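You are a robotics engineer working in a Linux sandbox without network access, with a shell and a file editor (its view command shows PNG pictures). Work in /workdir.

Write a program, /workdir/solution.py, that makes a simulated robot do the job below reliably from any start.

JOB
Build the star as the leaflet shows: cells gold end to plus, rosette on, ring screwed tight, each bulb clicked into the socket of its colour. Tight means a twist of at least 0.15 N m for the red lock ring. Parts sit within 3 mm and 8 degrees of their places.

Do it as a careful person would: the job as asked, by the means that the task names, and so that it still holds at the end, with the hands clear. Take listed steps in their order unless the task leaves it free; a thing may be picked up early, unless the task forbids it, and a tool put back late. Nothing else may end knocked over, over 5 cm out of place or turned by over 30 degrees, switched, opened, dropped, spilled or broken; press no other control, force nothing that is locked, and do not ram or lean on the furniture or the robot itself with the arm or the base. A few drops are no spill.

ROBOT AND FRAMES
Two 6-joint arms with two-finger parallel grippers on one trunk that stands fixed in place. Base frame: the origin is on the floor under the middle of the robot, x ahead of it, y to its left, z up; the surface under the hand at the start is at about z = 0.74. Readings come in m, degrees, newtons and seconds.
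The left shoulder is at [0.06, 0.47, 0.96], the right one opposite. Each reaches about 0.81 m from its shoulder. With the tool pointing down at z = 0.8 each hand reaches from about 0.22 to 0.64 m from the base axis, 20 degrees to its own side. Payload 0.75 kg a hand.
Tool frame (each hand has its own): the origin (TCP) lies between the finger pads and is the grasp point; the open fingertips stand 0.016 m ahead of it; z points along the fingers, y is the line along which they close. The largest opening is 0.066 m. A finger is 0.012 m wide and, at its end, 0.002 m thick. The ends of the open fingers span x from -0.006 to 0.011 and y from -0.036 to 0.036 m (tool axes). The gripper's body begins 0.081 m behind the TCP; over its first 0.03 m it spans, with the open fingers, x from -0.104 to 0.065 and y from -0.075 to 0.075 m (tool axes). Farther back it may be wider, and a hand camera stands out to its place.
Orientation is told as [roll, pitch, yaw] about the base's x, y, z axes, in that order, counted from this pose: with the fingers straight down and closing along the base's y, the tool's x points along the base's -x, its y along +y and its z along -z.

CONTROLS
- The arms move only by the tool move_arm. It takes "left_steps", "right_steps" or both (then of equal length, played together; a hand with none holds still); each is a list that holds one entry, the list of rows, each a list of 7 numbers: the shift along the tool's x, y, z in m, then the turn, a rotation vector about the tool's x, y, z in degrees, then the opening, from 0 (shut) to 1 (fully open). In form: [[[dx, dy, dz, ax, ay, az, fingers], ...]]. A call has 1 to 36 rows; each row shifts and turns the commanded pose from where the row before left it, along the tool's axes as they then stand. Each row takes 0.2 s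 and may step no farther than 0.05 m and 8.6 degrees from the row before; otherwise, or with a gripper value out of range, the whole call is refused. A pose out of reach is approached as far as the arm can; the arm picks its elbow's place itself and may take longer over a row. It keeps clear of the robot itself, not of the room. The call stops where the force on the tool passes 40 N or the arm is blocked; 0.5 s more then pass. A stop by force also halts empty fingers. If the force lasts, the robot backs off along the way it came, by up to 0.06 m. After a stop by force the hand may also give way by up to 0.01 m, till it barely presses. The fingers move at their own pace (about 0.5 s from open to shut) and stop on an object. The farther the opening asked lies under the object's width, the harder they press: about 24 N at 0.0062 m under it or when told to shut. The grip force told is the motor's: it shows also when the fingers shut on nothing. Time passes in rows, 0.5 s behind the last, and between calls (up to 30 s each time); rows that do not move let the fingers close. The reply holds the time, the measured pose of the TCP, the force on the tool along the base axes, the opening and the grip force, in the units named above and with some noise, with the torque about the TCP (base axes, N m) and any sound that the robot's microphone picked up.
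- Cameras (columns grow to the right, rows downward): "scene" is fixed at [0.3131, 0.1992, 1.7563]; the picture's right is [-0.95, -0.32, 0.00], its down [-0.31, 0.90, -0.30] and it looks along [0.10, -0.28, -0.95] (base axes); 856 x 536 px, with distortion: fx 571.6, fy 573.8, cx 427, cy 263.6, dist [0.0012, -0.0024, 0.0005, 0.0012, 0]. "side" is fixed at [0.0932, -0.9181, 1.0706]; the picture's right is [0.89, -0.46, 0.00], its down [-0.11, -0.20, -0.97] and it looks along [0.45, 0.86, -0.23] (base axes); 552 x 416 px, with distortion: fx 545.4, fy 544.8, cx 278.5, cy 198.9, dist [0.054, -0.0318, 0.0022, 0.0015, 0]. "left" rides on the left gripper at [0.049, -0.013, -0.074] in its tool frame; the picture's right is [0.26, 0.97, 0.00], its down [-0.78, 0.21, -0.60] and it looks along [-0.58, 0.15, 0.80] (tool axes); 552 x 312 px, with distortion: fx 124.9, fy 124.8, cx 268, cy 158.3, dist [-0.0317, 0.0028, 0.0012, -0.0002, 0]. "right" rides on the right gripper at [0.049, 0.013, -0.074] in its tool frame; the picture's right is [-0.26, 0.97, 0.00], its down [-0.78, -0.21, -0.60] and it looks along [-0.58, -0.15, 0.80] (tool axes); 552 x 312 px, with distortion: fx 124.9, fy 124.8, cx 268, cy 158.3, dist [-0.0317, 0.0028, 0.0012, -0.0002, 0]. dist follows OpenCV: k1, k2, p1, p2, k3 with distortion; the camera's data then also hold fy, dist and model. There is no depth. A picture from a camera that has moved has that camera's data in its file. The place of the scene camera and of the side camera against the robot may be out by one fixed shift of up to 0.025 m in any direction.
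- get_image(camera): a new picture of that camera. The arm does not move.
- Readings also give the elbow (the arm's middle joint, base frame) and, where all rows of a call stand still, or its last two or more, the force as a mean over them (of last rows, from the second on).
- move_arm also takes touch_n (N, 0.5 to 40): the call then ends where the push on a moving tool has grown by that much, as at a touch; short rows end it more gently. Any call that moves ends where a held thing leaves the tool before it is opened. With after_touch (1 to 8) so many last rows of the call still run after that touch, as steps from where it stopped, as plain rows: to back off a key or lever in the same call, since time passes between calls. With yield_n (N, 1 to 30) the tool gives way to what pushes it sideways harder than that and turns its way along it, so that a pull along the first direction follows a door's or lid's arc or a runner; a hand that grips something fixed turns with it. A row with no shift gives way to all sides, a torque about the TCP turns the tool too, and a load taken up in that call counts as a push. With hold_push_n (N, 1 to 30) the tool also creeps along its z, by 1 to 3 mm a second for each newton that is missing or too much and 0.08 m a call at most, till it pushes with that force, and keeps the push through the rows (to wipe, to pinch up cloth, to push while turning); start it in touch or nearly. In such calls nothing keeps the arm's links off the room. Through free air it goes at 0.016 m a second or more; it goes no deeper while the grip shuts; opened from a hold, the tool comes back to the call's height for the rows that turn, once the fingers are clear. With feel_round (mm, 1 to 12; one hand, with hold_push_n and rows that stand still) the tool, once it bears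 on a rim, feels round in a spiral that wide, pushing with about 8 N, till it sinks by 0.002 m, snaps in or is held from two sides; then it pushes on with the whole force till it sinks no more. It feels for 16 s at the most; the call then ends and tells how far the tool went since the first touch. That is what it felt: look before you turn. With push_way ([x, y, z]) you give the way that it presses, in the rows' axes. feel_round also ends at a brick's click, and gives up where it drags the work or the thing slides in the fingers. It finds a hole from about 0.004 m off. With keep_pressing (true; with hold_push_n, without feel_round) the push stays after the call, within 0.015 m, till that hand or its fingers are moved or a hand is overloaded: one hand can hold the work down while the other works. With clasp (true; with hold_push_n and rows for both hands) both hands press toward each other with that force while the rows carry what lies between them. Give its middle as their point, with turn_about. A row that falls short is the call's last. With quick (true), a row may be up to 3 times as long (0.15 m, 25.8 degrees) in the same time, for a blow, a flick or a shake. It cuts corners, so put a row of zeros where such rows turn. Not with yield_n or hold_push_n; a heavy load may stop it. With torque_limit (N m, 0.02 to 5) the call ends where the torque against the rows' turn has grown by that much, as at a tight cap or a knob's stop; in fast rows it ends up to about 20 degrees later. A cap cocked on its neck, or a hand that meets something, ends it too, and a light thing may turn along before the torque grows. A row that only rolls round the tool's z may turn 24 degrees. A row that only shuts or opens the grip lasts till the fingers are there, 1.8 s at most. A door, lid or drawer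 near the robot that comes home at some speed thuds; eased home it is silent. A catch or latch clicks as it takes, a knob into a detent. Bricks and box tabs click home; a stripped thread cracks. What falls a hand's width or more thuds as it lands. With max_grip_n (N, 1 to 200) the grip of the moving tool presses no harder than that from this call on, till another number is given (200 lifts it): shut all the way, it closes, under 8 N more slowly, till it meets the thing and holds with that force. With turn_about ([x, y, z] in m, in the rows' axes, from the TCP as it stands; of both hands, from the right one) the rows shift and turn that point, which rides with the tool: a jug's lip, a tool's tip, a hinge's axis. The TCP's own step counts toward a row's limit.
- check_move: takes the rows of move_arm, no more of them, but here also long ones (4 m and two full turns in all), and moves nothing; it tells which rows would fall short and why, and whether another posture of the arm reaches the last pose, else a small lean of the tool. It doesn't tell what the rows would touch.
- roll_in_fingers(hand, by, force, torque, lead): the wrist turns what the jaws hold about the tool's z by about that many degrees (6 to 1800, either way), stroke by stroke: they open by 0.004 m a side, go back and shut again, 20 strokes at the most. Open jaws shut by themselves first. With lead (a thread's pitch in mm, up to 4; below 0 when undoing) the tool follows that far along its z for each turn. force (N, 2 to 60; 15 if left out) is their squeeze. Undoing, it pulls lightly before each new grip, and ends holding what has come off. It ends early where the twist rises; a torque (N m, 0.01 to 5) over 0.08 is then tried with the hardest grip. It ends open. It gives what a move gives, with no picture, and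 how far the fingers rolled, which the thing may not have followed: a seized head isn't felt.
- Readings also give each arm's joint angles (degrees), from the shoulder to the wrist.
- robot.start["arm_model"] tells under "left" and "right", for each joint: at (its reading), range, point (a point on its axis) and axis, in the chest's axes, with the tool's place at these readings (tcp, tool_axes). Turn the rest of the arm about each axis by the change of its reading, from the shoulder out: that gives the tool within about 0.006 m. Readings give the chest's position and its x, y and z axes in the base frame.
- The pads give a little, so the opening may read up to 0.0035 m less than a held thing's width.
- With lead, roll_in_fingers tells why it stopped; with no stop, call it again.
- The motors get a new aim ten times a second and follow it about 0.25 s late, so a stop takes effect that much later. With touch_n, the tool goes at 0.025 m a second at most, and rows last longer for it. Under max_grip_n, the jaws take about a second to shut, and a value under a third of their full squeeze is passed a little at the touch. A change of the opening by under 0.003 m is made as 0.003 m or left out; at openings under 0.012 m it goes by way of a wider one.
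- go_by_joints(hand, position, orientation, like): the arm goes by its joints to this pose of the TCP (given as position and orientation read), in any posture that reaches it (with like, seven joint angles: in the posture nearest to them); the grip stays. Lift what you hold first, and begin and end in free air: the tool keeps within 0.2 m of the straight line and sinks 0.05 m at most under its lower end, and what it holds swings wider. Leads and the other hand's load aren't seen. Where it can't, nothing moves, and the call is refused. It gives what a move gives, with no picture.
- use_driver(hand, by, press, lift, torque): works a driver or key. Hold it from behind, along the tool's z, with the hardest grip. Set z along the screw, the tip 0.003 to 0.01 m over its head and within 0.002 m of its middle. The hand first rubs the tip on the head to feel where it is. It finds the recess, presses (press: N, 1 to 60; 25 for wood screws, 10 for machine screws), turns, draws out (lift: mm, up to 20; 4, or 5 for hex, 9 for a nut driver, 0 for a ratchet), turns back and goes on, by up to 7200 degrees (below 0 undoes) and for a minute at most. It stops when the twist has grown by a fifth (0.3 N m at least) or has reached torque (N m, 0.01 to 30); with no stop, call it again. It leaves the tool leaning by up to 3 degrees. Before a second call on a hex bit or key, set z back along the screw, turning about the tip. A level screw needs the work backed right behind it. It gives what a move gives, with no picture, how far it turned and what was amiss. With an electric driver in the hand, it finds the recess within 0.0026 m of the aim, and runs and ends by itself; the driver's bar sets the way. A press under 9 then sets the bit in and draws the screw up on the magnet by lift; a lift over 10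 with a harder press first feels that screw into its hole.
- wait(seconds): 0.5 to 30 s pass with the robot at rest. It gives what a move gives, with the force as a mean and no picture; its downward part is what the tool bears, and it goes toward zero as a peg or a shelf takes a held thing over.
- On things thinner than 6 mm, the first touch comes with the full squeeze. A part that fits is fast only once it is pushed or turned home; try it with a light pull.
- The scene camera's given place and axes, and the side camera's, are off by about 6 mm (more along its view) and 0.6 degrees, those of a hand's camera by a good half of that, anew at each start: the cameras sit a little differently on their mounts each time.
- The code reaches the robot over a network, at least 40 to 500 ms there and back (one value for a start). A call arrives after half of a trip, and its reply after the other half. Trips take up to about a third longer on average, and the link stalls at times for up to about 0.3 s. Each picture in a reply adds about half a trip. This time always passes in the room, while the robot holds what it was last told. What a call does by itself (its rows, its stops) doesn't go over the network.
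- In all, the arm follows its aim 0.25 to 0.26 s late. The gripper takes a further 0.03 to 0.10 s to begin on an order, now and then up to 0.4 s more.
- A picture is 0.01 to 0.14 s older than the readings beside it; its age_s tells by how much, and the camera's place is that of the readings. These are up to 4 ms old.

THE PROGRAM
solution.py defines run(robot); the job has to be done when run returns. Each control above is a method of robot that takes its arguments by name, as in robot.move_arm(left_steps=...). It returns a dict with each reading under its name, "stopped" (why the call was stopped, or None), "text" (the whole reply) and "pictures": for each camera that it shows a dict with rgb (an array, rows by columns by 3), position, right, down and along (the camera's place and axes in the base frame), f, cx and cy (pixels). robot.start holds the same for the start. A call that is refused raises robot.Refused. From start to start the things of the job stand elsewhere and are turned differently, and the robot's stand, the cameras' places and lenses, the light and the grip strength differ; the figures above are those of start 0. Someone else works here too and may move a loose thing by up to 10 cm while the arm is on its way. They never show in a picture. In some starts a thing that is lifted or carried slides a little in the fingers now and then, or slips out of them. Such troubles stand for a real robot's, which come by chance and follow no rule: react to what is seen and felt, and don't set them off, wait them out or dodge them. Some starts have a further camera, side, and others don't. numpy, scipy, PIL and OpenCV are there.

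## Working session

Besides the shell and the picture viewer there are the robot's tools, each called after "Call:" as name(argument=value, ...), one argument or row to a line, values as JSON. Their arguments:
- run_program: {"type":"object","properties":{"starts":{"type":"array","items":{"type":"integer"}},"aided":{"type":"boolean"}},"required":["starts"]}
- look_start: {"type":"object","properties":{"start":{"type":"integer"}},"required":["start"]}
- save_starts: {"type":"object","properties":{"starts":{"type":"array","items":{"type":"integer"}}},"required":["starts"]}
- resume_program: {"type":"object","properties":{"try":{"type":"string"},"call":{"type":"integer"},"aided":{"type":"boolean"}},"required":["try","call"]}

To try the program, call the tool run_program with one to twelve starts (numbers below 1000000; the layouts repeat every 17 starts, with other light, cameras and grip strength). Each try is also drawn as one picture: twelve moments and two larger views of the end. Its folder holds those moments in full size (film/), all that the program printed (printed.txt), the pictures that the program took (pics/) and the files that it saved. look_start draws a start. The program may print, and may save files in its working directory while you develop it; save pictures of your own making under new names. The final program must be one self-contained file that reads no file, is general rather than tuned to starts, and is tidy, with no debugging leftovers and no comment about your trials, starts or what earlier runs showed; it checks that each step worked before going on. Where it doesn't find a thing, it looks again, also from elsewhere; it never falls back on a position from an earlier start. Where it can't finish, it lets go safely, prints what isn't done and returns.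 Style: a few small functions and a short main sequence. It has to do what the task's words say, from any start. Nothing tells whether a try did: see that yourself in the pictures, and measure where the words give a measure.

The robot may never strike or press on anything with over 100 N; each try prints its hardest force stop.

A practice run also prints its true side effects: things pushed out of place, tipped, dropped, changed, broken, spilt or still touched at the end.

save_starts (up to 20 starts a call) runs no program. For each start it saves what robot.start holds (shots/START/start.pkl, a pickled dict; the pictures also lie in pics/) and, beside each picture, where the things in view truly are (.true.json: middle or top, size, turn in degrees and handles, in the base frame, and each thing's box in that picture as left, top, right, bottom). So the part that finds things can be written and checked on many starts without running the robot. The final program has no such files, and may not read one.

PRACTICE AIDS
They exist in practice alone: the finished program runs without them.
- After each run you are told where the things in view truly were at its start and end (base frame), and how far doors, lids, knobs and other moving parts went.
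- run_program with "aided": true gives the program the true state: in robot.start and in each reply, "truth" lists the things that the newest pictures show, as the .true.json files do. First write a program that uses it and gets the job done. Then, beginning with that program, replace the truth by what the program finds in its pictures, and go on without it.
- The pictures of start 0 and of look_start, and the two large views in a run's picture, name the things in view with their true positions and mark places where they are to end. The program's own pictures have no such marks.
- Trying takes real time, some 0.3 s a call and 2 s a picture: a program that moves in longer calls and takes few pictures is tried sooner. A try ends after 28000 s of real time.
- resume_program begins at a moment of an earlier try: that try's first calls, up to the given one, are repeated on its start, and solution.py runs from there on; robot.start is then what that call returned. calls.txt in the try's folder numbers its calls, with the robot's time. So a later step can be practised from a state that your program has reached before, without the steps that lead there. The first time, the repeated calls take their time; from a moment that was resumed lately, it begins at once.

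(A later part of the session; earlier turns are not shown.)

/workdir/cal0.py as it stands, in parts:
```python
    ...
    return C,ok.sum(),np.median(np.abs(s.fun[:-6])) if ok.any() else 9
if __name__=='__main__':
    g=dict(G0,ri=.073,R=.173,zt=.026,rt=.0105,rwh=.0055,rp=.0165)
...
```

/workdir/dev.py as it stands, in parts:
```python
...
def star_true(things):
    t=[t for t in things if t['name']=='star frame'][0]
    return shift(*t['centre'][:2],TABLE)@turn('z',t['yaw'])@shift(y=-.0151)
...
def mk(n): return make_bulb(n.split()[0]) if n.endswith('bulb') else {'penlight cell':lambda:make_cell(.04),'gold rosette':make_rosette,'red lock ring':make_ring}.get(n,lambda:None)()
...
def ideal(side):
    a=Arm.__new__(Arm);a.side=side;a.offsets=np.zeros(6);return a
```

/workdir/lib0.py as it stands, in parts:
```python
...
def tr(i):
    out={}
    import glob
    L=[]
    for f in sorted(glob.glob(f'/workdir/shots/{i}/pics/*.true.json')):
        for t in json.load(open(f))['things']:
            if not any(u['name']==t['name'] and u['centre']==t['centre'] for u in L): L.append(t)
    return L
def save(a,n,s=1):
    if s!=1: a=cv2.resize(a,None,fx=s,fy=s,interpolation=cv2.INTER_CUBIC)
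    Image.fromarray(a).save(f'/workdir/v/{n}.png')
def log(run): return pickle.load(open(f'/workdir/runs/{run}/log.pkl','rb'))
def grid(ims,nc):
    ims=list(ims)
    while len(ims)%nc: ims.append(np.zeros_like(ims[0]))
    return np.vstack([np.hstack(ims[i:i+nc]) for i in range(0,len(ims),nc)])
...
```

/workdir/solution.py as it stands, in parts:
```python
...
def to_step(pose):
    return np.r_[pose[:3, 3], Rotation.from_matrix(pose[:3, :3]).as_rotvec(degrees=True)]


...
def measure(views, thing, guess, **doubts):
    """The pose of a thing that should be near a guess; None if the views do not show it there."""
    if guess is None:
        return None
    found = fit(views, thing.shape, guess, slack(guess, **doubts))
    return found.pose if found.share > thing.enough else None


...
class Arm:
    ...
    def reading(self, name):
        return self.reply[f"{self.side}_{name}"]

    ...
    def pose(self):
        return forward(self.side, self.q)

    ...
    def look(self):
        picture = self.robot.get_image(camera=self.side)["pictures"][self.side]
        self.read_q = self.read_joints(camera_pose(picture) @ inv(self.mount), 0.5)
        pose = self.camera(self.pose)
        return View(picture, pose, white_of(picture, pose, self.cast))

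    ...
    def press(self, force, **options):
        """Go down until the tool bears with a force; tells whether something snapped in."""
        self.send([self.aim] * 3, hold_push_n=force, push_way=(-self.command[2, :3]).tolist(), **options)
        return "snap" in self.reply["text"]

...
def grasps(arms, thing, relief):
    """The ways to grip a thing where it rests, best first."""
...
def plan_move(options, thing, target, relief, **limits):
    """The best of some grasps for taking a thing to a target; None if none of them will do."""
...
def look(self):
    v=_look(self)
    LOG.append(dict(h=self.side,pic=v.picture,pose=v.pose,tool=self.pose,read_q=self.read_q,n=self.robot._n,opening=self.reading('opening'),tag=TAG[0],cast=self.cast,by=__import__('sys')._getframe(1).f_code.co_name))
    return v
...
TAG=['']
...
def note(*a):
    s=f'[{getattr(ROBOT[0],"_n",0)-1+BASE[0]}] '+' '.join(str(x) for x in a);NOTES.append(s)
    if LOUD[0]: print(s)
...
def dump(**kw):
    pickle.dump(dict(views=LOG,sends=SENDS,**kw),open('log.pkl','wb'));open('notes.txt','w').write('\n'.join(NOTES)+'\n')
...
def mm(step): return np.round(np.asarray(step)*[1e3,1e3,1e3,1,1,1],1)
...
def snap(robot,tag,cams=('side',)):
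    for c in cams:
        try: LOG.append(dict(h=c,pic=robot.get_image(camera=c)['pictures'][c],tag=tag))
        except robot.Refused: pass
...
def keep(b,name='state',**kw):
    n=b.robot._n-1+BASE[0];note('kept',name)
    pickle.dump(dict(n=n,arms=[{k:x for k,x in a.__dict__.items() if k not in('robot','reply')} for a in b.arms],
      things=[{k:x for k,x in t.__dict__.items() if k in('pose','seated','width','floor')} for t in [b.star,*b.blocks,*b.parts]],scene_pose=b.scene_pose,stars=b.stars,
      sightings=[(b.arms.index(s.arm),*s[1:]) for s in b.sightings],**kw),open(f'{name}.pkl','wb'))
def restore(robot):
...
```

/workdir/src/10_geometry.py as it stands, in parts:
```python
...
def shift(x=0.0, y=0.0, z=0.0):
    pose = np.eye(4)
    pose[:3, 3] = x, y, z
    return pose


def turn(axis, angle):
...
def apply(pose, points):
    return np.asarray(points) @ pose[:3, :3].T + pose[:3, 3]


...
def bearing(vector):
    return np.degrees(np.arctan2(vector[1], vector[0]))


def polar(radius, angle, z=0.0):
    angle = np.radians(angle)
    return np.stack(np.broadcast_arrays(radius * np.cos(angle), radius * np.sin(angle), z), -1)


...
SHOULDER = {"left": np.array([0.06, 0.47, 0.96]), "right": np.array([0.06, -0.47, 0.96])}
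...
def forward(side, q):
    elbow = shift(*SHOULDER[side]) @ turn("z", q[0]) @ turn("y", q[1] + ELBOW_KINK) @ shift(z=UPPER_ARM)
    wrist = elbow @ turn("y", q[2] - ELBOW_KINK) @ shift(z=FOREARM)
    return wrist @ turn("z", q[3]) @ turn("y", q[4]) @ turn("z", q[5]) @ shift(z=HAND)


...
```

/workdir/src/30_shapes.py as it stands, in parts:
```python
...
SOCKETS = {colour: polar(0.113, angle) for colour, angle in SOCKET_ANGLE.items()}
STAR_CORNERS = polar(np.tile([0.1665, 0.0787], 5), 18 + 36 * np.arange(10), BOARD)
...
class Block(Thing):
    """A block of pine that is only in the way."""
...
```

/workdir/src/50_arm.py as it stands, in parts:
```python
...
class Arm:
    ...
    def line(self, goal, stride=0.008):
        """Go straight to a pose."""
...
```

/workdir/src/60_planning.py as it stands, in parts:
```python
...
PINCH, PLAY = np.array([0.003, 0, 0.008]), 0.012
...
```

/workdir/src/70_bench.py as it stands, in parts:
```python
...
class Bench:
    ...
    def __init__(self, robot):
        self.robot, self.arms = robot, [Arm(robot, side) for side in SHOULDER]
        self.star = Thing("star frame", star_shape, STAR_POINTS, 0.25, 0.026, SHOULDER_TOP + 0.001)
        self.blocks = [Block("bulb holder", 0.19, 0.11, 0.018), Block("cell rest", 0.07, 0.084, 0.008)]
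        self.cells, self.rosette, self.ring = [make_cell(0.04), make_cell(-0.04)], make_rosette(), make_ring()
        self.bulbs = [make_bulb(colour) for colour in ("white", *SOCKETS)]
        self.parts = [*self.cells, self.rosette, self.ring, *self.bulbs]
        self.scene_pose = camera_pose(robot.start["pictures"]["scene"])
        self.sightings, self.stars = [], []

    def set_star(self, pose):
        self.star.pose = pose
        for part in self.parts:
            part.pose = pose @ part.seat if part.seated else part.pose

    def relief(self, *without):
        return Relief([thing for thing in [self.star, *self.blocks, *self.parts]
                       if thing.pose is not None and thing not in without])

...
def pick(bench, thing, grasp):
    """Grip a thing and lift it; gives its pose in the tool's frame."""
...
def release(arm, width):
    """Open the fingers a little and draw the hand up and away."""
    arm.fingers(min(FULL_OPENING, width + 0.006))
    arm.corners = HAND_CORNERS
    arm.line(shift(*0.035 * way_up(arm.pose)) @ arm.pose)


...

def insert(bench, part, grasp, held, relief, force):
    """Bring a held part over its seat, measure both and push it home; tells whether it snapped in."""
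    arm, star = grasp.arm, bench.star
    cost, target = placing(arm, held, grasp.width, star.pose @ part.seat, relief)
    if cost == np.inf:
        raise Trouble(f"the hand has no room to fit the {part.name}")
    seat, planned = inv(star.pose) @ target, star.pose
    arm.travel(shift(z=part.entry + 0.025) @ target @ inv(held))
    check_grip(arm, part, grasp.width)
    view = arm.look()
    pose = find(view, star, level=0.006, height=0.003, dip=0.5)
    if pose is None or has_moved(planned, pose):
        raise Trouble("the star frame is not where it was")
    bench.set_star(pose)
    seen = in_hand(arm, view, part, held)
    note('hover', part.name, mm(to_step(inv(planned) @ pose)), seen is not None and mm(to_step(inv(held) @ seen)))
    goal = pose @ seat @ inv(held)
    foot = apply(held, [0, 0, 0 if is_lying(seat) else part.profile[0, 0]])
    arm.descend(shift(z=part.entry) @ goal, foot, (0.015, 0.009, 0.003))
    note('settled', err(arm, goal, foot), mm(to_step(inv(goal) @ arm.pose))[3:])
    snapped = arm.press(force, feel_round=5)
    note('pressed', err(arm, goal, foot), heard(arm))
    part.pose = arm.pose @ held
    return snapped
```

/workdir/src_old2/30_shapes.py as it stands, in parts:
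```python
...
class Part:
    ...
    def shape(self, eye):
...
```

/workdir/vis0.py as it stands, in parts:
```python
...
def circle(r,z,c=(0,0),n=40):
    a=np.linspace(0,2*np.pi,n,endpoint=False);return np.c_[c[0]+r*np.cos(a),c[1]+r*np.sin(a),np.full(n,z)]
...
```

```bash
cd /workdir && cat exlog.py exhelp.py mkres.py e10.py e11.py dev.py lib0.py; ls runs; ls e1[2-5].py; head -30 e12.py
```

```text
import pickle,time
LOG=[]
np.set_printoptions(linewidth=200,suppress=True,precision=2)
_look=Arm.look
def look(self):
    v=_look(self)
    LOG.append(dict(h=self.side,pic=v.picture,pose=v.pose,tool=self.pose,read_q=self.read_q,n=self.robot._n,opening=self.reading('opening'),tag=TAG[0],cast=self.cast,by=__import__('sys')._getframe(1).f_code.co_name))
    return v
Arm.look=look
TAG=['']
NOTES=[]
ROBOT=[None]
def note(*a):
    s=f'[{getattr(ROBOT[0],"_n",0)-1+BASE[0]}] '+' '.join(str(x) for x in a);NOTES.append(s)
    if LOUD[0]: print(s)
LOUD=[True];BASE=[0]
def dump(**kw):
    pickle.dump(dict(views=LOG,sends=SENDS,**kw),open('log.pkl','wb'));open('notes.txt','w').write('\n'.join(NOTES)+'\n')
def true(r,name): return [t for t in r['truth'] if t['name']==name]
def mm(step): return np.round(np.asarray(step)*[1e3,1e3,1e3,1,1,1],1)
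SENDS=[]
_send=Arm.send
def send(self,aims,**o):
    r=dict(h=self.side,q0=self.read_q,aim0=self.aim,aims=np.array(aims),o=o,by=[f.name for f in __import__('traceback').extract_stack()[-4:-1]],n=self.robot._n-1+BASE[0],t0=self.reply['time'],opening=self.opening)
    d=_send(self,aims,**o);r.update(q1=self.read_q,t1=self.reply['time'],force=self.reading('force'),torque=self.reading('ft_torque'),stopped=self.reply.get('stopped'),offsets=self.offsets);SENDS.append(r);return d
Arm.send=send

def snap(robot,tag,cams=('side',)):
    for c in cams:
        try: LOG.append(dict(h=c,pic=robot.get_image(camera=c)['pictures'][c],tag=tag))
        except robot.Refused: pass
def err(a,T,pt=(0,0,0)): return np.round((apply(a.pose,pt)-apply(T,pt))*1e3,1)
def heard(a): return [l.replace('; the commanded pose is now the measured one','') for l in a.reply['text'].split('\n') if not l.startswith(('left','right','chest','time'))]
def keep(b,name='state',**kw):
    n=b.robot._n-1+BASE[0];note('kept',name)
    pickle.dump(dict(n=n,arms=[{k:x for k,x in a.__dict__.items() if k not in('robot','reply')} for a in b.arms],
      things=[{k:x for k,x in t.__dict__.items() if k in('pose','seated','width','floor')} for t in [b.star,*b.blocks,*b.parts]],scene_pose=b.scene_pose,stars=b.stars,
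      sightings=[(b.arms.index(s.arm),*s[1:]) for s in b.sightings],**kw),open(f'{name}.pkl','wb'))
def restore(robot):
    S=pickle.loads(STATE);ROBOT[0]=robot;BASE[0]=S['n']
    class R:
        start=dict(robot.start,pictures={k:dict(position=[0,0,0],right=[1,0,0],down=[0,1,0],along=[0,0,1]) for k in('left','right','scene')})
    b=Bench(R);b.robot=robot
    for a,d in zip(b.arms,S['arms']): a.__dict__.update(d);a.robot=robot;a.reply=robot.start
    for t,d in zip([b.star,*b.blocks,*b.parts],S['things']): t.__dict__.update(d)
    b.scene_pose,b.stars=S['scene_pose'],S['stars'];b.sightings=[Sighting(b.arms[s[0]],*s[1:]) for s in S['sightings']]
    return b,S
def residuals(b):
    r=np.array([mm(to_step(inv(s.arm.camera(forward(s.arm.side,s.read_q+s.arm.offsets))@s.seen)@b.stars[s.session])) for s in b.sightings])
    note('cal',len(r),'rms',np.sqrt((r**2).mean(0)),'max',np.abs(r).max(0),'z',round(b.stars[0][2,3]*1e3,1),[a.offsets.round(1) for a in b.arms])
"""mkres.py state.pkl|- exp.py : build solution.py for an experiment, with an embedded state if resumed"""
import sys,base64,glob,pickle
src=''.join(open(f).read() for f in sorted(glob.glob('src/[0-9]*.py')))
st='' if sys.argv[1]=='-' else base64.b64encode(open(sys.argv[1],'rb').read()).decode()
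if st: print('resume at call',pickle.load(open(sys.argv[1],'rb'))['n'])
open('solution.py','w').write(src+open('exlog.py').read()+open('exhelp.py').read()+f'\nimport base64\nSTATE=base64.b64decode("{st}")\n'+open(sys.argv[2]).read())
compile(open('solution.py').read(),'solution.py','exec')
def run(robot):
  ROBOT[0]=robot
  try:
    b=Bench(robot)
    for a in b.arms: a.park();note(a.find_mount(),mm(a.mount_error))
    b.calibrate();residuals(b);b.survey();note([(p.name,p.pose is not None and (p.pose[:2,3]*1e3).round()) for p in b.blocks+b.parts])
    keep(b,'s1')
    star=b.star;rel=b.relief(star)
    ideal=bearing(SHOULDER['right']-[.4,.01,0])-18
    yaw=bearing(star.pose[:,0]);yaw+=(ideal-yaw+36)%72-36
    target=shift(.4,.01,star.pose[2,3])@turn('z',yaw)
    plan=plan_move(grasps(b.arms,star,b.relief()),star,target,rel,spins=[0]);note(plan.cost,plan.grasp.arm.side,plan.grasp.attitude)
    TAG[0]='star';held=pick(b,star,plan.grasp);a=plan.grasp.arm;note('held',mm(to_step(held)),a.reading('opening'),a.reading('force'),mm(to_step(inv(star.pose)@a.pose@held)));snap(robot,'lifted')
    set_down(a,star,held,star.width,target,TABLE+.03);note(mm(to_step(inv(target)@star.pose)))
    TAG[0]='cal';b.calibrate();residuals(b);note(mm(to_step(inv(target)@star.pose)));b.survey();keep(b,'s2')
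  finally: dump()
def run(robot):
  try:
    b,S=restore(robot)
    star=b.star;rel=b.relief(star);star.width=.0235
    ideal=bearing(SHOULDER['right']-[.4,.01,0])-18
    yaw=bearing(star.pose[:,0]);yaw+=(ideal-yaw+36)%72-36
    target=shift(.4,.01,star.pose[2,3])@turn('z',yaw)
    plan=plan_move(grasps(b.arms,star,b.relief()),star,target,rel,spins=[0]);note(plan.cost,plan.grasp.arm.side,plan.grasp.attitude)
    TAG[0]='star';held=pick(b,star,plan.grasp);a=plan.grasp.arm;note('held',mm(to_step(held)),a.reading('opening'),a.reading('force'),mm(to_step(inv(star.pose)@a.pose@held)));snap(robot,'lifted')
    set_down(a,star,held,star.width,target,TABLE+.03);note(mm(to_step(inv(target)@star.pose)))
    TAG[0]='cal';b.calibrate();residuals(b);note(mm(to_step(inv(target)@star.pose)));b.survey();keep(b,'s2')
  finally: dump()
import glob,sys
for _f in sorted(glob.glob('/workdir/src/[0-9]*.py')): exec(compile(open(_f).read(),_f,'exec'))
from lib0 import *
np.set_printoptions(linewidth=200,suppress=True,precision=2)
mm=lambda s:np.round(np.asarray(s)*[1e3,1e3,1e3,1,1,1],2)
def star_true(things):
    t=[t for t in things if t['name']=='star frame'][0]
    return shift(*t['centre'][:2],TABLE)@turn('z',t['yaw'])@shift(y=-.0151)
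def overlay(view,items,s=4,box=None,reach=2):
    im=cv2.resize(view.picture['rgb'],None,fx=s,fy=s,interpolation=cv2.INTER_CUBIC);allu=[]
    for shape,pose in items:
        P,N,U,hit=find_edges(view,shape,pose,reach);u=view.project(apply(pose,P));allu.append(u[u[:,0]>-1e3])
        for a,b,h in zip(u,U,hit):
            if np.abs(a).max()<3000:
                cv2.circle(im,tuple(np.round((a+.5)*s-.5).astype(int).tolist()),1,(0,255,255) if h else (255,0,255),-1)
                if h: cv2.line(im,tuple(np.round((a+.5)*s-.5).astype(int).tolist()),tuple(np.round((b+.5)*s-.5).astype(int).tolist()),(0,255,255))
    if box is None: return im
    if len(box)==2:
        c=np.concatenate(allu);c=(c.min(0)+c.max(0))/2 if len(c) else np.array([276,156]);H,W=view.rgb.shape[:2]
        x=int(np.clip(c[0]-box[0]/2,0,W-box[0]));y=int(np.clip(c[1]-box[1]/2,0,H-box[1]));box=(x,y,x+box[0],y+box[1])
    return im[box[1]*s:box[3]*s,box[0]*s:box[2]*s]
def mk(n): return make_bulb(n.split()[0]) if n.endswith('bulb') else {'penlight cell':lambda:make_cell(.04),'gold rosette':make_rosette,'red lock ring':make_ring}.get(n,lambda:None)()
def view(v): return View(v['pic'],v['pose'],white_of(v['pic'],v['pose'],v.get('cast')))
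def ideal(side):
    a=Arm.__new__(Arm);a.side=side;a.offsets=np.zeros(6);return a
import pickle,json,numpy as np,cv2
from PIL import Image
def st(i): return pickle.load(open(f'/workdir/shots/{i}/start.pkl','rb'))
def tr(i):
    out={}
    import glob
    L=[]
    for f in sorted(glob.glob(f'/workdir/shots/{i}/pics/*.true.json')):
        for t in json.load(open(f))['things']:
            if not any(u['name']==t['name'] and u['centre']==t['centre'] for u in L): L.append(t)
    return L
def save(a,n,s=1):
    if s!=1: a=cv2.resize(a,None,fx=s,fy=s,interpolation=cv2.INTER_CUBIC)
    Image.fromarray(a).save(f'/workdir/v/{n}.png')
def log(run): return pickle.load(open(f'/workdir/runs/{run}/log.pkl','rb'))
def grid(ims,nc):
    ims=list(ims)
    while len(ims)%nc: ims.append(np.zeros_like(ims[0]))
    return np.vstack([np.hstack(ims[i:i+nc]) for i in range(0,len(ims),nc)])
def plot(series,w=330,h=260,title='',xr=None,yr=None):
    im=np.full((h,w,3),255,np.uint8)
    X=np.concatenate([np.asarray(s[0]) for s in series]);Y=np.concatenate([np.asarray(s[1]) for s in series])
    x0,x1=xr or (X.min(),X.max()+1e-9);y0,y1=yr or (Y.min(),Y.max()+1e-9)
    f=lambda x,y:(int(10+(x-x0)/(x1-x0)*(w-20)),int(h-10-(y-y0)/(y1-y0)*(h-30)))
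    cv2.line(im,f(x0,0),f(x1,0),(200,200,200));cv2.line(im,f(0,y0),f(0,y1),(200,200,200))
    for s in series:
        pts=[f(x,y) for x,y in zip(s[0],s[1])]
        for p in pts: cv2.circle(im,p,2,s[2],-1)
        if len(s)>3: cv2.polylines(im,[np.array(pts)],False,s[2])
    cv2.putText(im,f'{title} x{x0:.1f}..{x1:.1f} y{y0:.2f}..{y1:.2f}',(3,13),0,.42,(0,0,0));cv2.rectangle(im,(0,0),(w-1,h-1),(0,0,0))
    return im
002_start0
003_start0
003_start3
003_start5
004_start3
006_start0
006_start11
006_start19
007_start19
007_start3
008_start19
008_start3
009_start19
010_start19
010_start3
011_start3
012_start3
013_start3
014_start3
015_start0
015_start3
016_start3
017_start3
018_start3
019_start0
019_start11
019_start3
019_start5
020_start3
020_start5
021_start3
021_start5
022_start0
022_start3
e12.py
e13.py
e14.py
e15.py
def run(robot):
  try:
    b,S=restore(robot);star=b.star;a=b.arms[0]
    T=grip_pose(star,(300,25,0),.034)[0];a.fingers(.046);a.travel(shift(z=.04)@T);v=a.look();p=find(v,star,height=.003,dip=1);note(mm(to_step(inv(star.pose)@p)));star.pose=p
    T=grip_pose(star,(300,25,0),.034)[0]
    tips=np.array([[-.002,0,.016],[.008,0,.016]])
    for z in(.022,.017,.012,.008,.004,0,-.004):
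        a.line(shift(z=z)@T,.004);a.settle(shift(z=z)@T,PINCH,.0007);o=a.fingers(0,max_grip_n=200);note(z,o,apply(inv(p)@a.pose,tips).round(4).tolist());TAG[0]=str(z);a.look();a.fingers(.046)
  finally: dump()
```

View /workdir/start0/pics/000_scene.png

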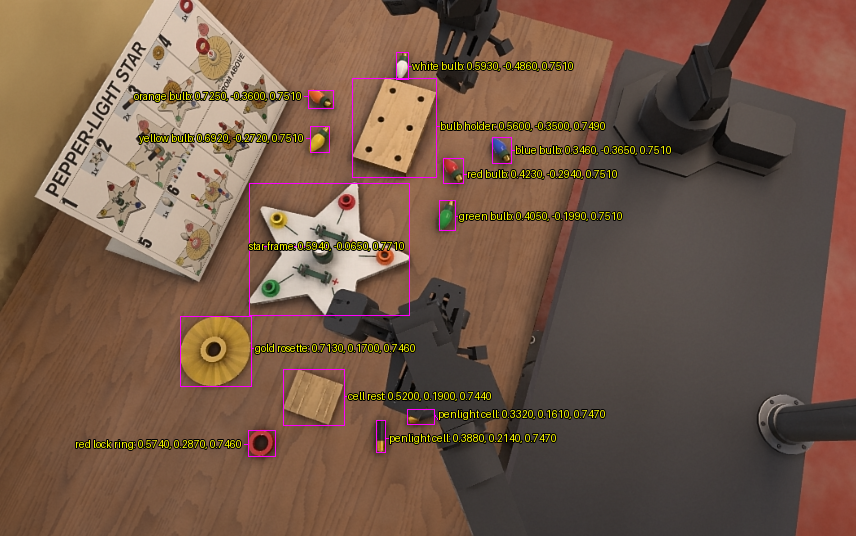

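```bash
cd /workdir && sed -i 's/0.25, 0.026, SHOULDER_TOP + 0.001)/0.25, 0.026, 0.042)/' src/70_bench.py && sed -i 's/star.width=.0235/star.width=.026;star.floor=.042/' e11.py && python mkres.py runs/022_start3/s1.pkl e11.py && tail -5 runs/022_start3/calls.txt; cat runs/022_start3/notes.txt
```

```text
resume at call 49
54 122.8 s move_arm
55 124.2 s move_arm
56 125.4 s move_arm
57 126.6 s move_arm
58 127.6 s move_arm
[3] True [ 0.9  1.8 -3.7  0.1  0.1 -0.1]
[6] True [-0.9  1.4  1.3  0.   0.2  0.1]
[48] cal 12 rms [0.32 0.28 0.33 0.2  0.19 0.06] max [0.7 0.8 0.6 0.4 0.4 0.1] z 739.0 [array([ 0.8, -0.3,  0.1, -1.2,  1.9,  3.4]), array([ 0.9, -0.1,  0.6, -2.1, -0.9, -1.1])]
[49] [('bulb holder', array([ 511., -351.])), ('cell rest', array([433., 198.])), ('cell', array([456., 188.])), ('cell', array([359., 228.])), ('rosette', array([696., 264.])), ('ring', array([500., 319.])), ('white bulb', array([ 659., -262.])), ('orange bulb', array([ 637., -359.])), ('red bulb', array([ 320., -430.])), ('yellow bulb', array([ 417., -358.])), ('green bulb', array([ 357., -336.])), ('blue bulb', array([ 471., -522.]))]
[49] kept s1
[49] 1.5480454239099615 left (300, 25, 0)
[57] down star frame [ 0.2 -0.8  0.5 -0.1  0.4  0.2] [ 0.1  0.3 -0.1]
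```

Call:
resume_program(
  try="022_start3",
  call=49,
  aided=true,
)

```text
start 3: the program ran to its end; ended at 216 s after 64 calls; force stops 0; side effects: none; picture: runs/023_start3/film.png
truly, at the start (base frame, m): star frame middle [0.461, -0.05, 0.771], turned 173.0 degrees; gold rosette middle [0.699, 0.26, 0.746], turned 61.0 degrees; green bulb middle [0.358, -0.336, 0.751], turned 20.0 degrees; white bulb middle [0.655, -0.263, 0.751], turned -73.0 degrees; red bulb middle [0.318, -0.426, 0.751], turned -65.0 degrees; orange bulb middle [0.635, -0.356, 0.751], turned -164.0 degrees; blue bulb middle [0.472, -0.518, 0.751], turned 113.0 degrees; yellow bulb middle [0.419, -0.352, 0.751], turned 169.0 degrees; penlight cell middle [0.363, 0.227, 0.747], turned 113.0 degrees; penlight cell middle [0.457, 0.185, 0.753], turned -122.0 degrees; red lock ring middle [0.504, 0.316, 0.746], turned 176.0 degrees; bulb holder middle [0.51, -0.35, 0.749], turned -90.0 degrees; cell rest middle [0.437, 0.197, 0.744], turned -122.0 degrees
truly, at the end (base frame, m): star frame middle [0.394, -0.004, 0.771], turned 144.0 degrees; gold rosette middle [0.699, 0.26, 0.746], turned 61.0 degrees; green bulb middle [0.358, -0.336, 0.751], turned 20.0 degrees; white bulb middle [0.655, -0.263, 0.751], turned -73.0 degrees; red bulb middle [0.318, -0.426, 0.751], turned -65.0 degrees; orange bulb middle [0.635, -0.356, 0.751], turned -164.0 degrees; blue bulb middle [0.472, -0.518, 0.751], turned 113.0 degrees; yellow bulb middle [0.419, -0.352, 0.751], turned 169.0 degrees; penlight cell middle [0.363, 0.227, 0.747], turned 113.0 degrees; penlight cell middle [0.457, 0.185, 0.753], turned -122.0 degrees; red lock ring middle [0.504, 0.316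, 0.746], turned 176.0 degrees; bulb holder middle [0.51, -0.35, 0.749], turned -90.0 degrees
[49] 1.5204267199440236 left (300, 25, 0)
[57] down star frame [ 0.2 -1.2  0.5  0.   0.2  0.1] [-1.   1.  -2.8]
[60] held [ 21.6  -0.1  53.5 148.7 -74.7 -30.6] 0.0245 [2.1, -1.7, -12.4] [ 3.3 -2.9 22.8 -0.4 -0.3 -0.1]
[68] [-0.7  0.8  4.1 -0.3 -0.1 -0.2]
[112] cal 24 rms [0.4  0.31 0.39 0.18 0.15 0.08] max [0.8 1.  0.8 0.4 0.4 0.3] z 739.0 [array([ 0.7, -0.3,  0.1, -1.2,  1.9,  3.4]), array([ 0.9, -0. ,  0.6, -2.1, -0.9, -1. ])]
[112] [-2.   1.9 -0.2  0.   0.  -0.3]
[113] kept s2
```

```bash
cd /workdir && python mkres.py runs/022_start0/s1.pkl e11.py && cat > t.py <<'E'
from dev import *
L=log('023_start3')
for s in L['sends'][:22]:
    a=ideal(s['h']);off=s['offsets']
    P=forward(s['h'],s['q1']+off);C=forward(s['h'],s['aims'][-1]+off)
    print(s['n'],s['by'][-2:],len(s['aims']),(apply(P,PINCH)*1e3).round(1),((apply(C,PINCH)-apply(P,PINCH))*1e3).round(1),s['force'],s['stopped'],round(s['t1']-s['t0'],1))
E
python t.py
```

```text
resume at call 49
49 ['pick', 'fingers'] 1 [240.5 593.5 994.2] [0.9 0.8 4.1] [1.6, 3.1, 0.7] None 1.2
50 ['travel', 'follow'] 25 [460.1 -36.8 831.4] [ 0.8 -2.2  5.6] [1.2, -3.2, 4.9] None 6.6
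53 ['line', 'follow'] 4 [461.7 -35.1 818.6] [ 2.1 -0.5  4.7] [1.5, -3.2, 4.9] None 1.6
54 ['line', 'follow'] 4 [460.5 -34.3 807.3] [ 1.2 -2.3  5.9] [-1.4, 0.9, 3.5] None 1.4
55 ['line', 'follow'] 3 [460.8 -34.4 800.1] [ 1.4 -2.7  5.2] [-0.2, 1.3, 3.7] None 1.2
56 ['line', 'follow'] 3 [460.  -33.9 789.7] [ 3.6 -4.9 10.4] [-12.2, 15.1, 2.8] None 1.2
57 ['pick', 'fingers'] 1 [460.4 -34.3 789.8] [ 3.2 -4.4 10.3] [-7.4, 7.2, 4.9] None 1.0
58 ['line', 'follow'] 6 [457.1 -31.1 812. ] [  9.5 -10.2  52. ] [2.1, -1.7, -12.4] None 1.8
61 ['travel', 'follow'] 10 [398.3  13.2 809. ] [ 8.3 -6.7 37.2] [12.3, -14.0, -8.9] None 3.0
63 ['line', 'follow'] 3 [400.2  13.7 800. ] [ 1.5 -4.1  9.5] [2.5, -2.0, 1.6] None 1.2
64 ['line', 'follow'] 3 [401.1  10.2 794.3] [ 2.3 -7.5 13.4] [-3.4, 4.5, -0.5] None 1.2
65 ['line', 'follow'] 2 [400.3   9.7 792.4] [ 4.  -8.4 29.4] [9.9, -11.7, -6.7] None 1.0
66 ['release', 'fingers'] 1 [400.2   8.8 792.7] [ 4.1 -7.6 29.1] [11.3, -13.1, -4.6] None 1.3
67 ['line', 'follow'] 6 [400.1   9.1 826.3] [ 6.5 -7.  33.2] [1.1, -2.1, -6.5] None 1.8
68 ['travel', 'follow'] 26 [248.  598.6 990.7] [-2.3 -0.1  7.1] [8.8, 4.7, 1.2] None 5.9
71 ['travel', 'follow'] 22 [401.3   5.3 921.2] [ 1.3 -3.2  8.9] [-6.9, 11.4, 0.4] None 6.1
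74 ['travel', 'follow'] 20 [398.9   5.4 891.7] [ 1.1 -3.4  7.8] [-11.2, 16.3, -1.3] None 4.8
77 ['travel', 'follow'] 20 [302.3 142.9 871. ] [ 0.3 -4.  13.8] [2.5, -7.1, -7.8] None 4.8
80 ['travel', 'follow'] 31 [283.3 167.5 942. ] [ 3.4 -2.7 16.3] [0.2, -2.0, -7.5] None 7.0
83 ['travel', 'follow'] 11 [399.7   7.3 869.7] [ 4.3 -4.2  9.5] [-9.4, 10.5, 0.9] None 3.1
86 ['travel', 'follow'] 15 [403.6   7.5 891.1] [ 0.2 -2.7  8.3] [-12.7, 16.7, -2.0] None 4.0
89 ['travel', 'follow'] 34 [247.5 599.  993.8] [-1.9 -0.5  4. ] [8.9, 4.9, 2.4] None 7.6
```

View /workdir/runs/023_start3/film.png

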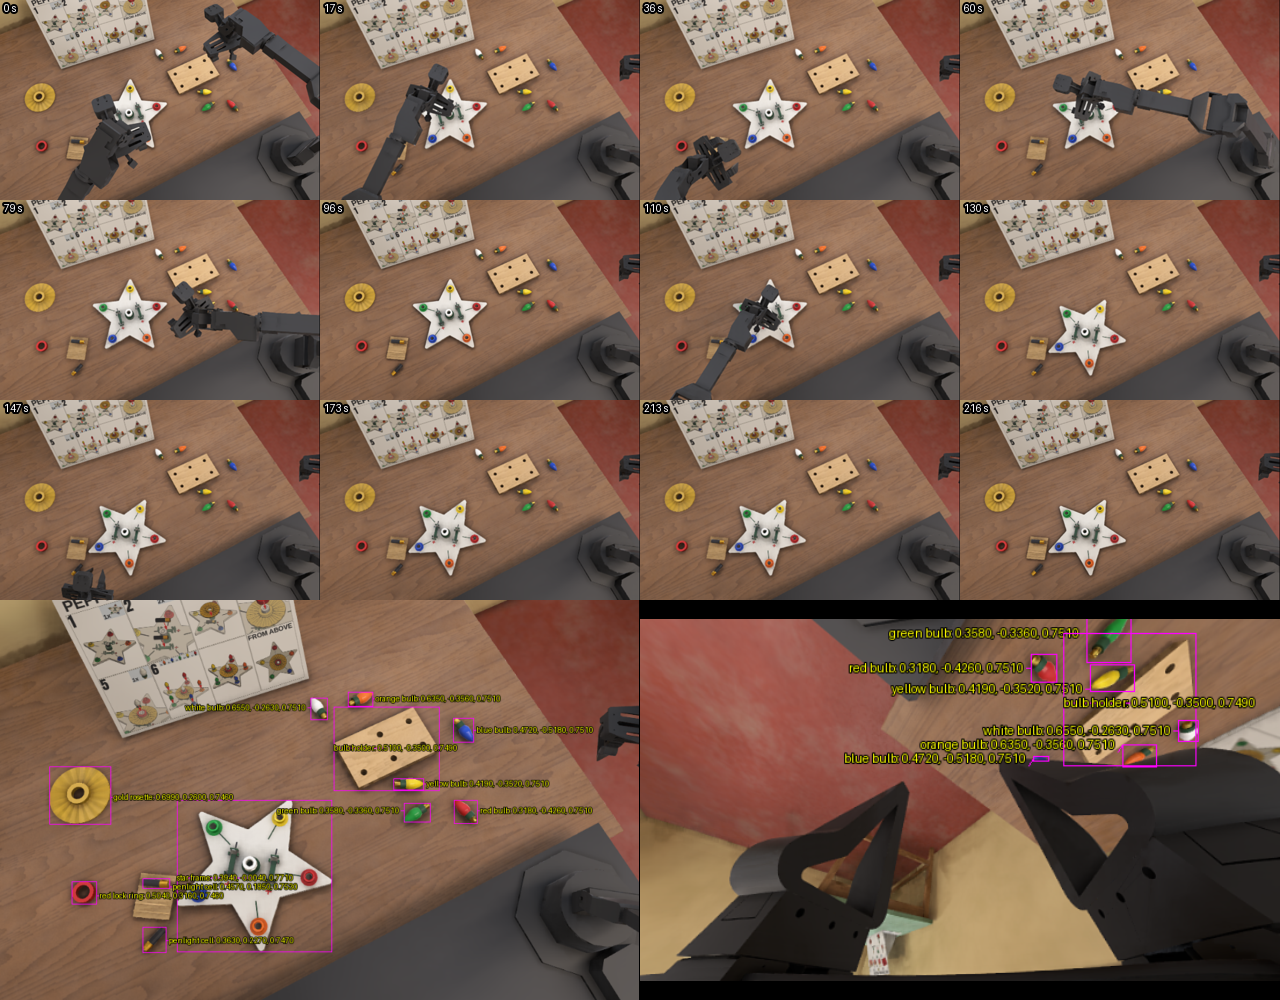

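```bash
cd /workdir
cp solution.py /tmp/sol_start0.py
python - <<'E'
import re
s=open('/workdir/src/70_bench.py').read()
s=s.replace("def insert(bench, part, grasp, held, relief, force):","def insert(bench, part, grasp, held, relief, force, **options):").replace("arm.press(force, feel_round=5)","arm.press(force, **options)")
open('/workdir/src/70_bench.py','w').write(s)
E
cat > e16.py <<'E'
def run(robot):
  try:
    b,S=restore(robot);star=b.star
    for k,part in enumerate(b.cells+[b.rosette]):
        rel=b.relief(part)
        plan=plan_move(grasps(b.arms,part,b.relief()),part,star.pose@part.seat,rel);g=plan.grasp;a=g.arm;note(part.name,round(plan.cost,2),a.side,g.attitude,g.width)
        TAG[0]=part.name;held=pick(b,part,g);note('held',mm(to_step(held)),a.reading('opening'));snap(robot,'lifted')
        keep(b,f'h{k}',held=held,g=(a.side,g.attitude,g.width))
        insert(b,part,g,held,rel,12 if k<2 else 4);a.look();snap(robot,'pressed')
        release(a,g.width);v=a.look();seen=measure([v],part,star.pose@part.seat,level=.003,height=.005,dip=5)
        note('seat',seen is not None and mm(to_step(inv(star.pose)@seen)));part.seated=True;b.set_star(star.pose);keep(b,f'c{k}')
  finally: dump()
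E

```

```text
(no output)
```

Call:
resume_program(
  try="022_start0",
  call=49,
  aided=true,
)

```text
start 0: the program crashed; ended at 133 s after 13 calls; force stops 1, the hardest at 40 N; side effects: star base is still touched; picture: runs/024_start0/film.png
truly, at the start (base frame, m): star frame middle [0.594, -0.065, 0.771], turned 179.0 degrees; gold rosette middle [0.713, 0.17, 0.746], turned 95.0 degrees; green bulb middle [0.405, -0.199, 0.751], turned 11.0 degrees; white bulb middle [0.593, -0.486, 0.751], turned 21.0 degrees; red bulb middle [0.423, -0.294, 0.751], turned -116.0 degrees; orange bulb middle [0.725, -0.36, 0.751], turned -97.0 degrees; blue bulb middle [0.346, -0.365, 0.751], turned -121.0 degrees; yellow bulb middle [0.692, -0.272, 0.751], turned -1.0 degrees; penlight cell middle [0.332, 0.161, 0.747], turned 37.0 degrees; penlight cell middle [0.388, 0.214, 0.747], turned 108.0 degrees; red lock ring middle [0.574, 0.287, 0.746], turned 98.0 degrees; bulb holder middle [0.56, -0.35, 0.749], turned -90.0 degrees; cell rest middle [0.52, 0.19, 0.744], turned -90.0 degrees
truly, at the end (base frame, m): star frame middle [0.574, -0.075, 0.774], turned 178.0 degrees; gold rosette middle [0.713, 0.17, 0.746], turned 95.0 degrees; green bulb middle [0.405, -0.199, 0.751], turned 11.0 degrees; white bulb middle [0.593, -0.486, 0.751], turned 21.0 degrees; red bulb middle [0.423, -0.294, 0.751], turned -116.0 degrees; orange bulb middle [0.725, -0.36, 0.751], turned -97.0 degrees; blue bulb middle [0.346, -0.365, 0.751], turned -121.0 degrees; yellow bulb middle [0.692, -0.272, 0.751], turned -1.0 degrees; penlight cell middle [0.332, 0.161, 0.747], turned 37.0 degrees; penlight cell middle [0.388, 0.214, 0.747], turned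 108.0 degrees; red lock ring middle [0.574, 0.287, 0.746], turned 98.0 degrees; cell rest middle [0.52, 0.19, 0.744], turned -90.0 degrees; bulb holder middle [0.56, -0.35, 0.749], turned -90.0 degrees; leaflet middle [0.886, -0.145, 0.873], turned -91.0 degrees
[49] 2.043770825956073 right (40, 35, 0)
[57] down star frame [ 1.   0.5  0.1 -0.3 -0.1  0.2] [ 0.  -0.8 -1.8]
[60] held [  30.1   -0.1   51.3 -153.   -57.    43.4] 0.0245 [10.0, 8.0, -17.9] [6.3 5.2 2.4 0.1 0.1 0.2]
Traceback (most recent call last):
  File "solution.py", line 1161, in run
    set_down(a,star,held,star.width,target,TABLE+.03);note(mm(to_step(inv(target)@star.pose)))
    ~~~~~~~~^^^^^^^^^^^^^^^^^^^^^^^^^^^^^^^^^^^^^^^^^
  File "solution.py", line 1067, in set_down
    arm.travel(shift(z=0.03) @ target @ inv(held), height)
    ~~~~~~~~~~^^^^^^^^^^^^^^^^^^^^^^^^^^^^^^^^^^^^^^^^^^^^
  File "solution.py", line 709, in travel
    raise Trouble(f"the {self.side} hand was {self.reply['stopped']}")
<run_path>.Trouble: the right hand was stopped in row 4 (right hand): the force on the tool passed its limit at 40 N (the readings are from after the stop); the commanded pose is now the measured one
```

```bash
cd /workdir && cat > sends.py <<'E'
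import sys
from dev import *
L=log(sys.argv[1]);a,b=(int(x) for x in sys.argv[2:4]) if len(sys.argv)>2 else (0,10**6)
for s in L['sends']:
    if not a<=s['n']<=b: continue
    off=s['offsets']
    P=forward(s['h'],s['q1']+off);C=forward(s['h'],s['aims'][-1]+off)
    print(s['n'],s['h'][0],'/'.join(s['by'][-2:]),len(s['aims']),(apply(P,PINCH)*1e3).round(1),'cmd-',((apply(C,PINCH)-apply(P,PINCH))*1e3).round(1),'dq',(s['aims'][-1]-s['q1']).round(1),s['force'],(s['stopped'] or '')[:40],round(s['t1']-s['t0'],1))
E
python sends.py 024_start0; python - <<'E'
exec(open('/workdir/dev.py').read())
s=log('024_start0')['sends'][-1]
print(s['q0'],s['aim0'],s['q1'],s['torque'])
for q in s['aims'][:6]: print(q,(apply(forward('right',q+s['offsets']),PINCH)*1e3).round(1))
E
```

```text
49 r pick/fingers 1 [ 237.4 -598.4  990. ] cmd- [ 0.  -0.5  5.3] dq [-0.3 -1.1 -0.2  0.2 -0.  -0.2] [8.8, -4.2, 1.3]  1.8
50 r travel/follow 24 [590.1 -56.2 833.3] cmd- [0.9 2.7 4.5] dq [ 0.2 -0.2 -0.1 -0.3 -0.4  0.4] [2.8, 2.0, 5.5]  6.1
53 r line/follow 5 [589.7 -57.6 819.2] cmd- [0.6 3.2 4.7] dq [ 0.2 -0.3  0.1  0.1 -0.7 -0.1] [2.9, 1.1, 4.5]  2.5
54 r line/follow 4 [588.9 -56.2 808.8] cmd- [1.  2.7 4.4] dq [ 0.1 -0.3  0.1  0.5 -0.7 -0.6] [2.6, 0.8, 3.7]  1.7
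55 r line/follow 4 [589.4 -57.6 797.7] cmd- [3.2 0.5 6.1] dq [-0.1 -0.5  0.1  0.1 -0.8  0. ] [-0.7, 0.1, 5.2]  1.7
56 r line/follow 3 [589.5 -57.8 790.6] cmd- [1.2 3.7 7.5] dq [ 0.2 -0.5  0.  -0.1 -0.6  0.2] [-2.6, -1.7, 3.4]  1.5
57 r pick/fingers 1 [589.2 -57.2 790.6] cmd- [1.5 3.2 7.5] dq [ 0.2 -0.5 -0.  -0.2 -0.5  0.2] [-0.9, -0.9, 6.0]  1.4
58 r line/follow 6 [583.1 -62.2 792. ] cmd- [13.7 10.6 75.1] dq [ 0.  -5.9 -1.  -0.1  0.2  0.3] [10.0, 8.0, -17.9]  2.1
61 r travel/follow 16 [568.2 -65.7 793.5] cmd- [-166.3   81.6   55.6] dq [ 25.1 -11.1  12.1 -34.7  11.7  76.5] [-15.6, -12.8, 0.3] stopped in row 4 (right hand): the force 2.8
[37.56 54.67 57.19  4.24 34.25 -5.06] [37.56 48.83 56.39  4.19 34.19 -4.89] [38.57 53.49 58.02  1.69 38.41 -0.49] [-0.21, 0.37, -0.02]
[37.55 49.44 55.87  4.02 37.06 -4.73] [591.3 -56.1 857.5]
[39.88 48.26 57.52  0.95 38.96  1.99] [569.9 -47.2 855.8]
[42.04 47.17 58.42 -2.03 40.77  8.58] [552.7 -38.6 858.9]
[44.21 46.17 59.34 -4.96 42.45 15.1 ] [535.8 -30.8 861.5]
[46.37 45.28 60.3  -7.86 43.98 21.56] [519.3 -23.8 863.5]
[ 48.54  44.49  61.32 -10.77  45.33  28.03] [503.1 -17.4 864.7]
```

View /workdir/runs/024_start0/film.png

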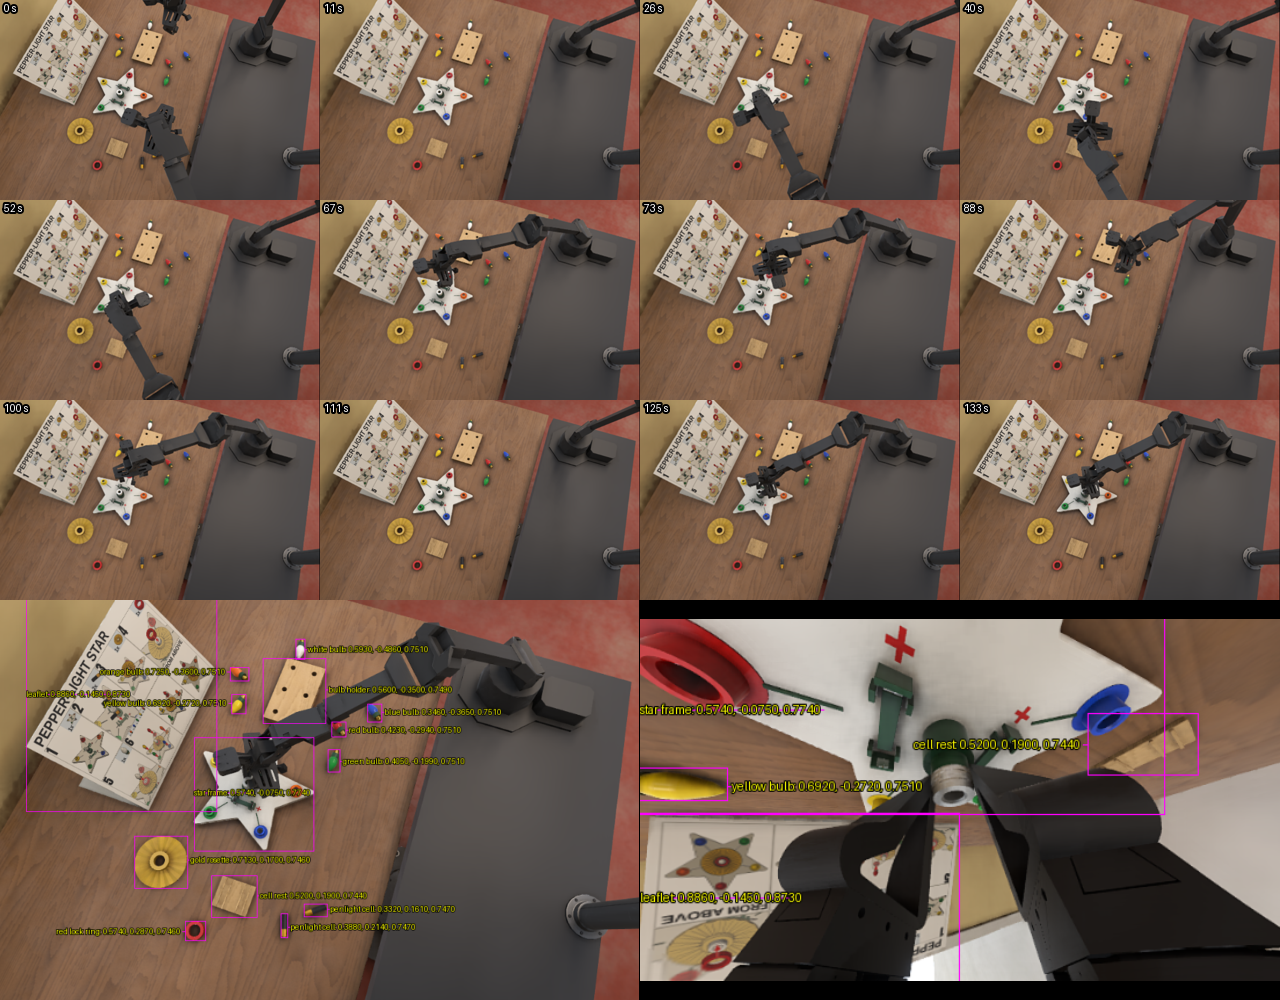

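```bash
cd /workdir
cat > lay.py <<'E'
from dev import *
def truth_pose(t,part):
    c=np.array(t['centre']);return c
def draw(i,extra=None,S=330):
    T=tr(i);im=np.full((int(.7*S),int(1.3*S),3),235,np.uint8)
    f=lambda p:np.round(np.c_[(.65-np.atleast_2d(p)[:,1])*S,(.85-np.atleast_2d(p)[:,0])*S]).astype(np.int32)
    s=star_true(T);cv2.polylines(im,[f(apply(s,STAR_CORNERS))],True,(0,0,0));cv2.circle(im,tuple(f(apply(s,SOCKETS['red']))[0].tolist()),3,(255,0,0),-1)
    for t in T:
        c=np.array(t['centre']);n=t['name']
        if n in('bulb holder','cell rest'):
            b=Block(n,*((.19,.11,.018) if n=='bulb holder' else (.07,.084,.008)));cv2.polylines(im,[f(apply(shift(*c)@turn('z',t['yaw']+BY[n]),b.corners))],True,(150,100,0),2)
        elif mk(n):
            r={'gold rosette':.061,'red lock ring':.02}.get(n,.012)
            col=dict(gold=(200,160,0),red=(255,0,0),penlight=(0,0,0),white=(150,150,150),green=(0,160,0),blue=(0,0,255),orange=(255,128,0),yellow=(220,220,0))[n.split()[0]]
            if r>.015: cv2.circle(im,tuple(f(c)[0].tolist()),int(r*S),col,1)
            else:
                d=polar(.027,t['yaw']);cv2.line(im,tuple(f(c-d)[0].tolist()),tuple(f(c+d)[0].tolist()),col,5)
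    cv2.line(im,tuple(f([.205,1,0])[0].tolist()),tuple(f([.205,-1,0])[0].tolist()),(0,0,0))
    for e in extra or []: cv2.polylines(im,[f(apply(e,STAR_CORNERS))],True,(0,150,255))
    cv2.putText(im,str(i),(4,14),0,.5,(0,0,0));cv2.rectangle(im,(0,0),(im.shape[1]-1,im.shape[0]-1),(0,0,0))
    return im
BY={'bulb holder':90,'cell rest':0}
if __name__=='__main__':
    print([t for t in tr(0) if t['name'] in BY or 'green' in t['name']])
    save(grid([draw(i,[shift(.4,.01,0)@turn('z',bearing(SHOULDER['right']-[.4,.01,0])-18)]) for i in range(17)],4),'lay')
E
python lay.py
```

```text
[{'name': 'green bulb', 'centre': [0.405, -0.199, 0.751], 'size': [0.023, 0.023, 0.06], 'yaw': 11.0, 'tilt': 95, 'foot_top_z': [0.734, 0.769], 'box': [143, 97, 168, 108]}, {'name': 'bulb holder', 'centre': [0.56, -0.35, 0.749], 'size': [0.19, 0.11, 0.018], 'yaw': -90.0, 'tilt': 0, 'foot_top_z': [0.74, 0.758], 'box': [81, 118, 145, 134]}, {'name': 'cell rest', 'centre': [0.52, 0.19, 0.744], 'size': [0.07, 0.084, 0.008], 'yaw': -90.0, 'tilt': 0, 'foot_top_z': [0.74, 0.748], 'box': [269, 148, 294, 172]}]
```

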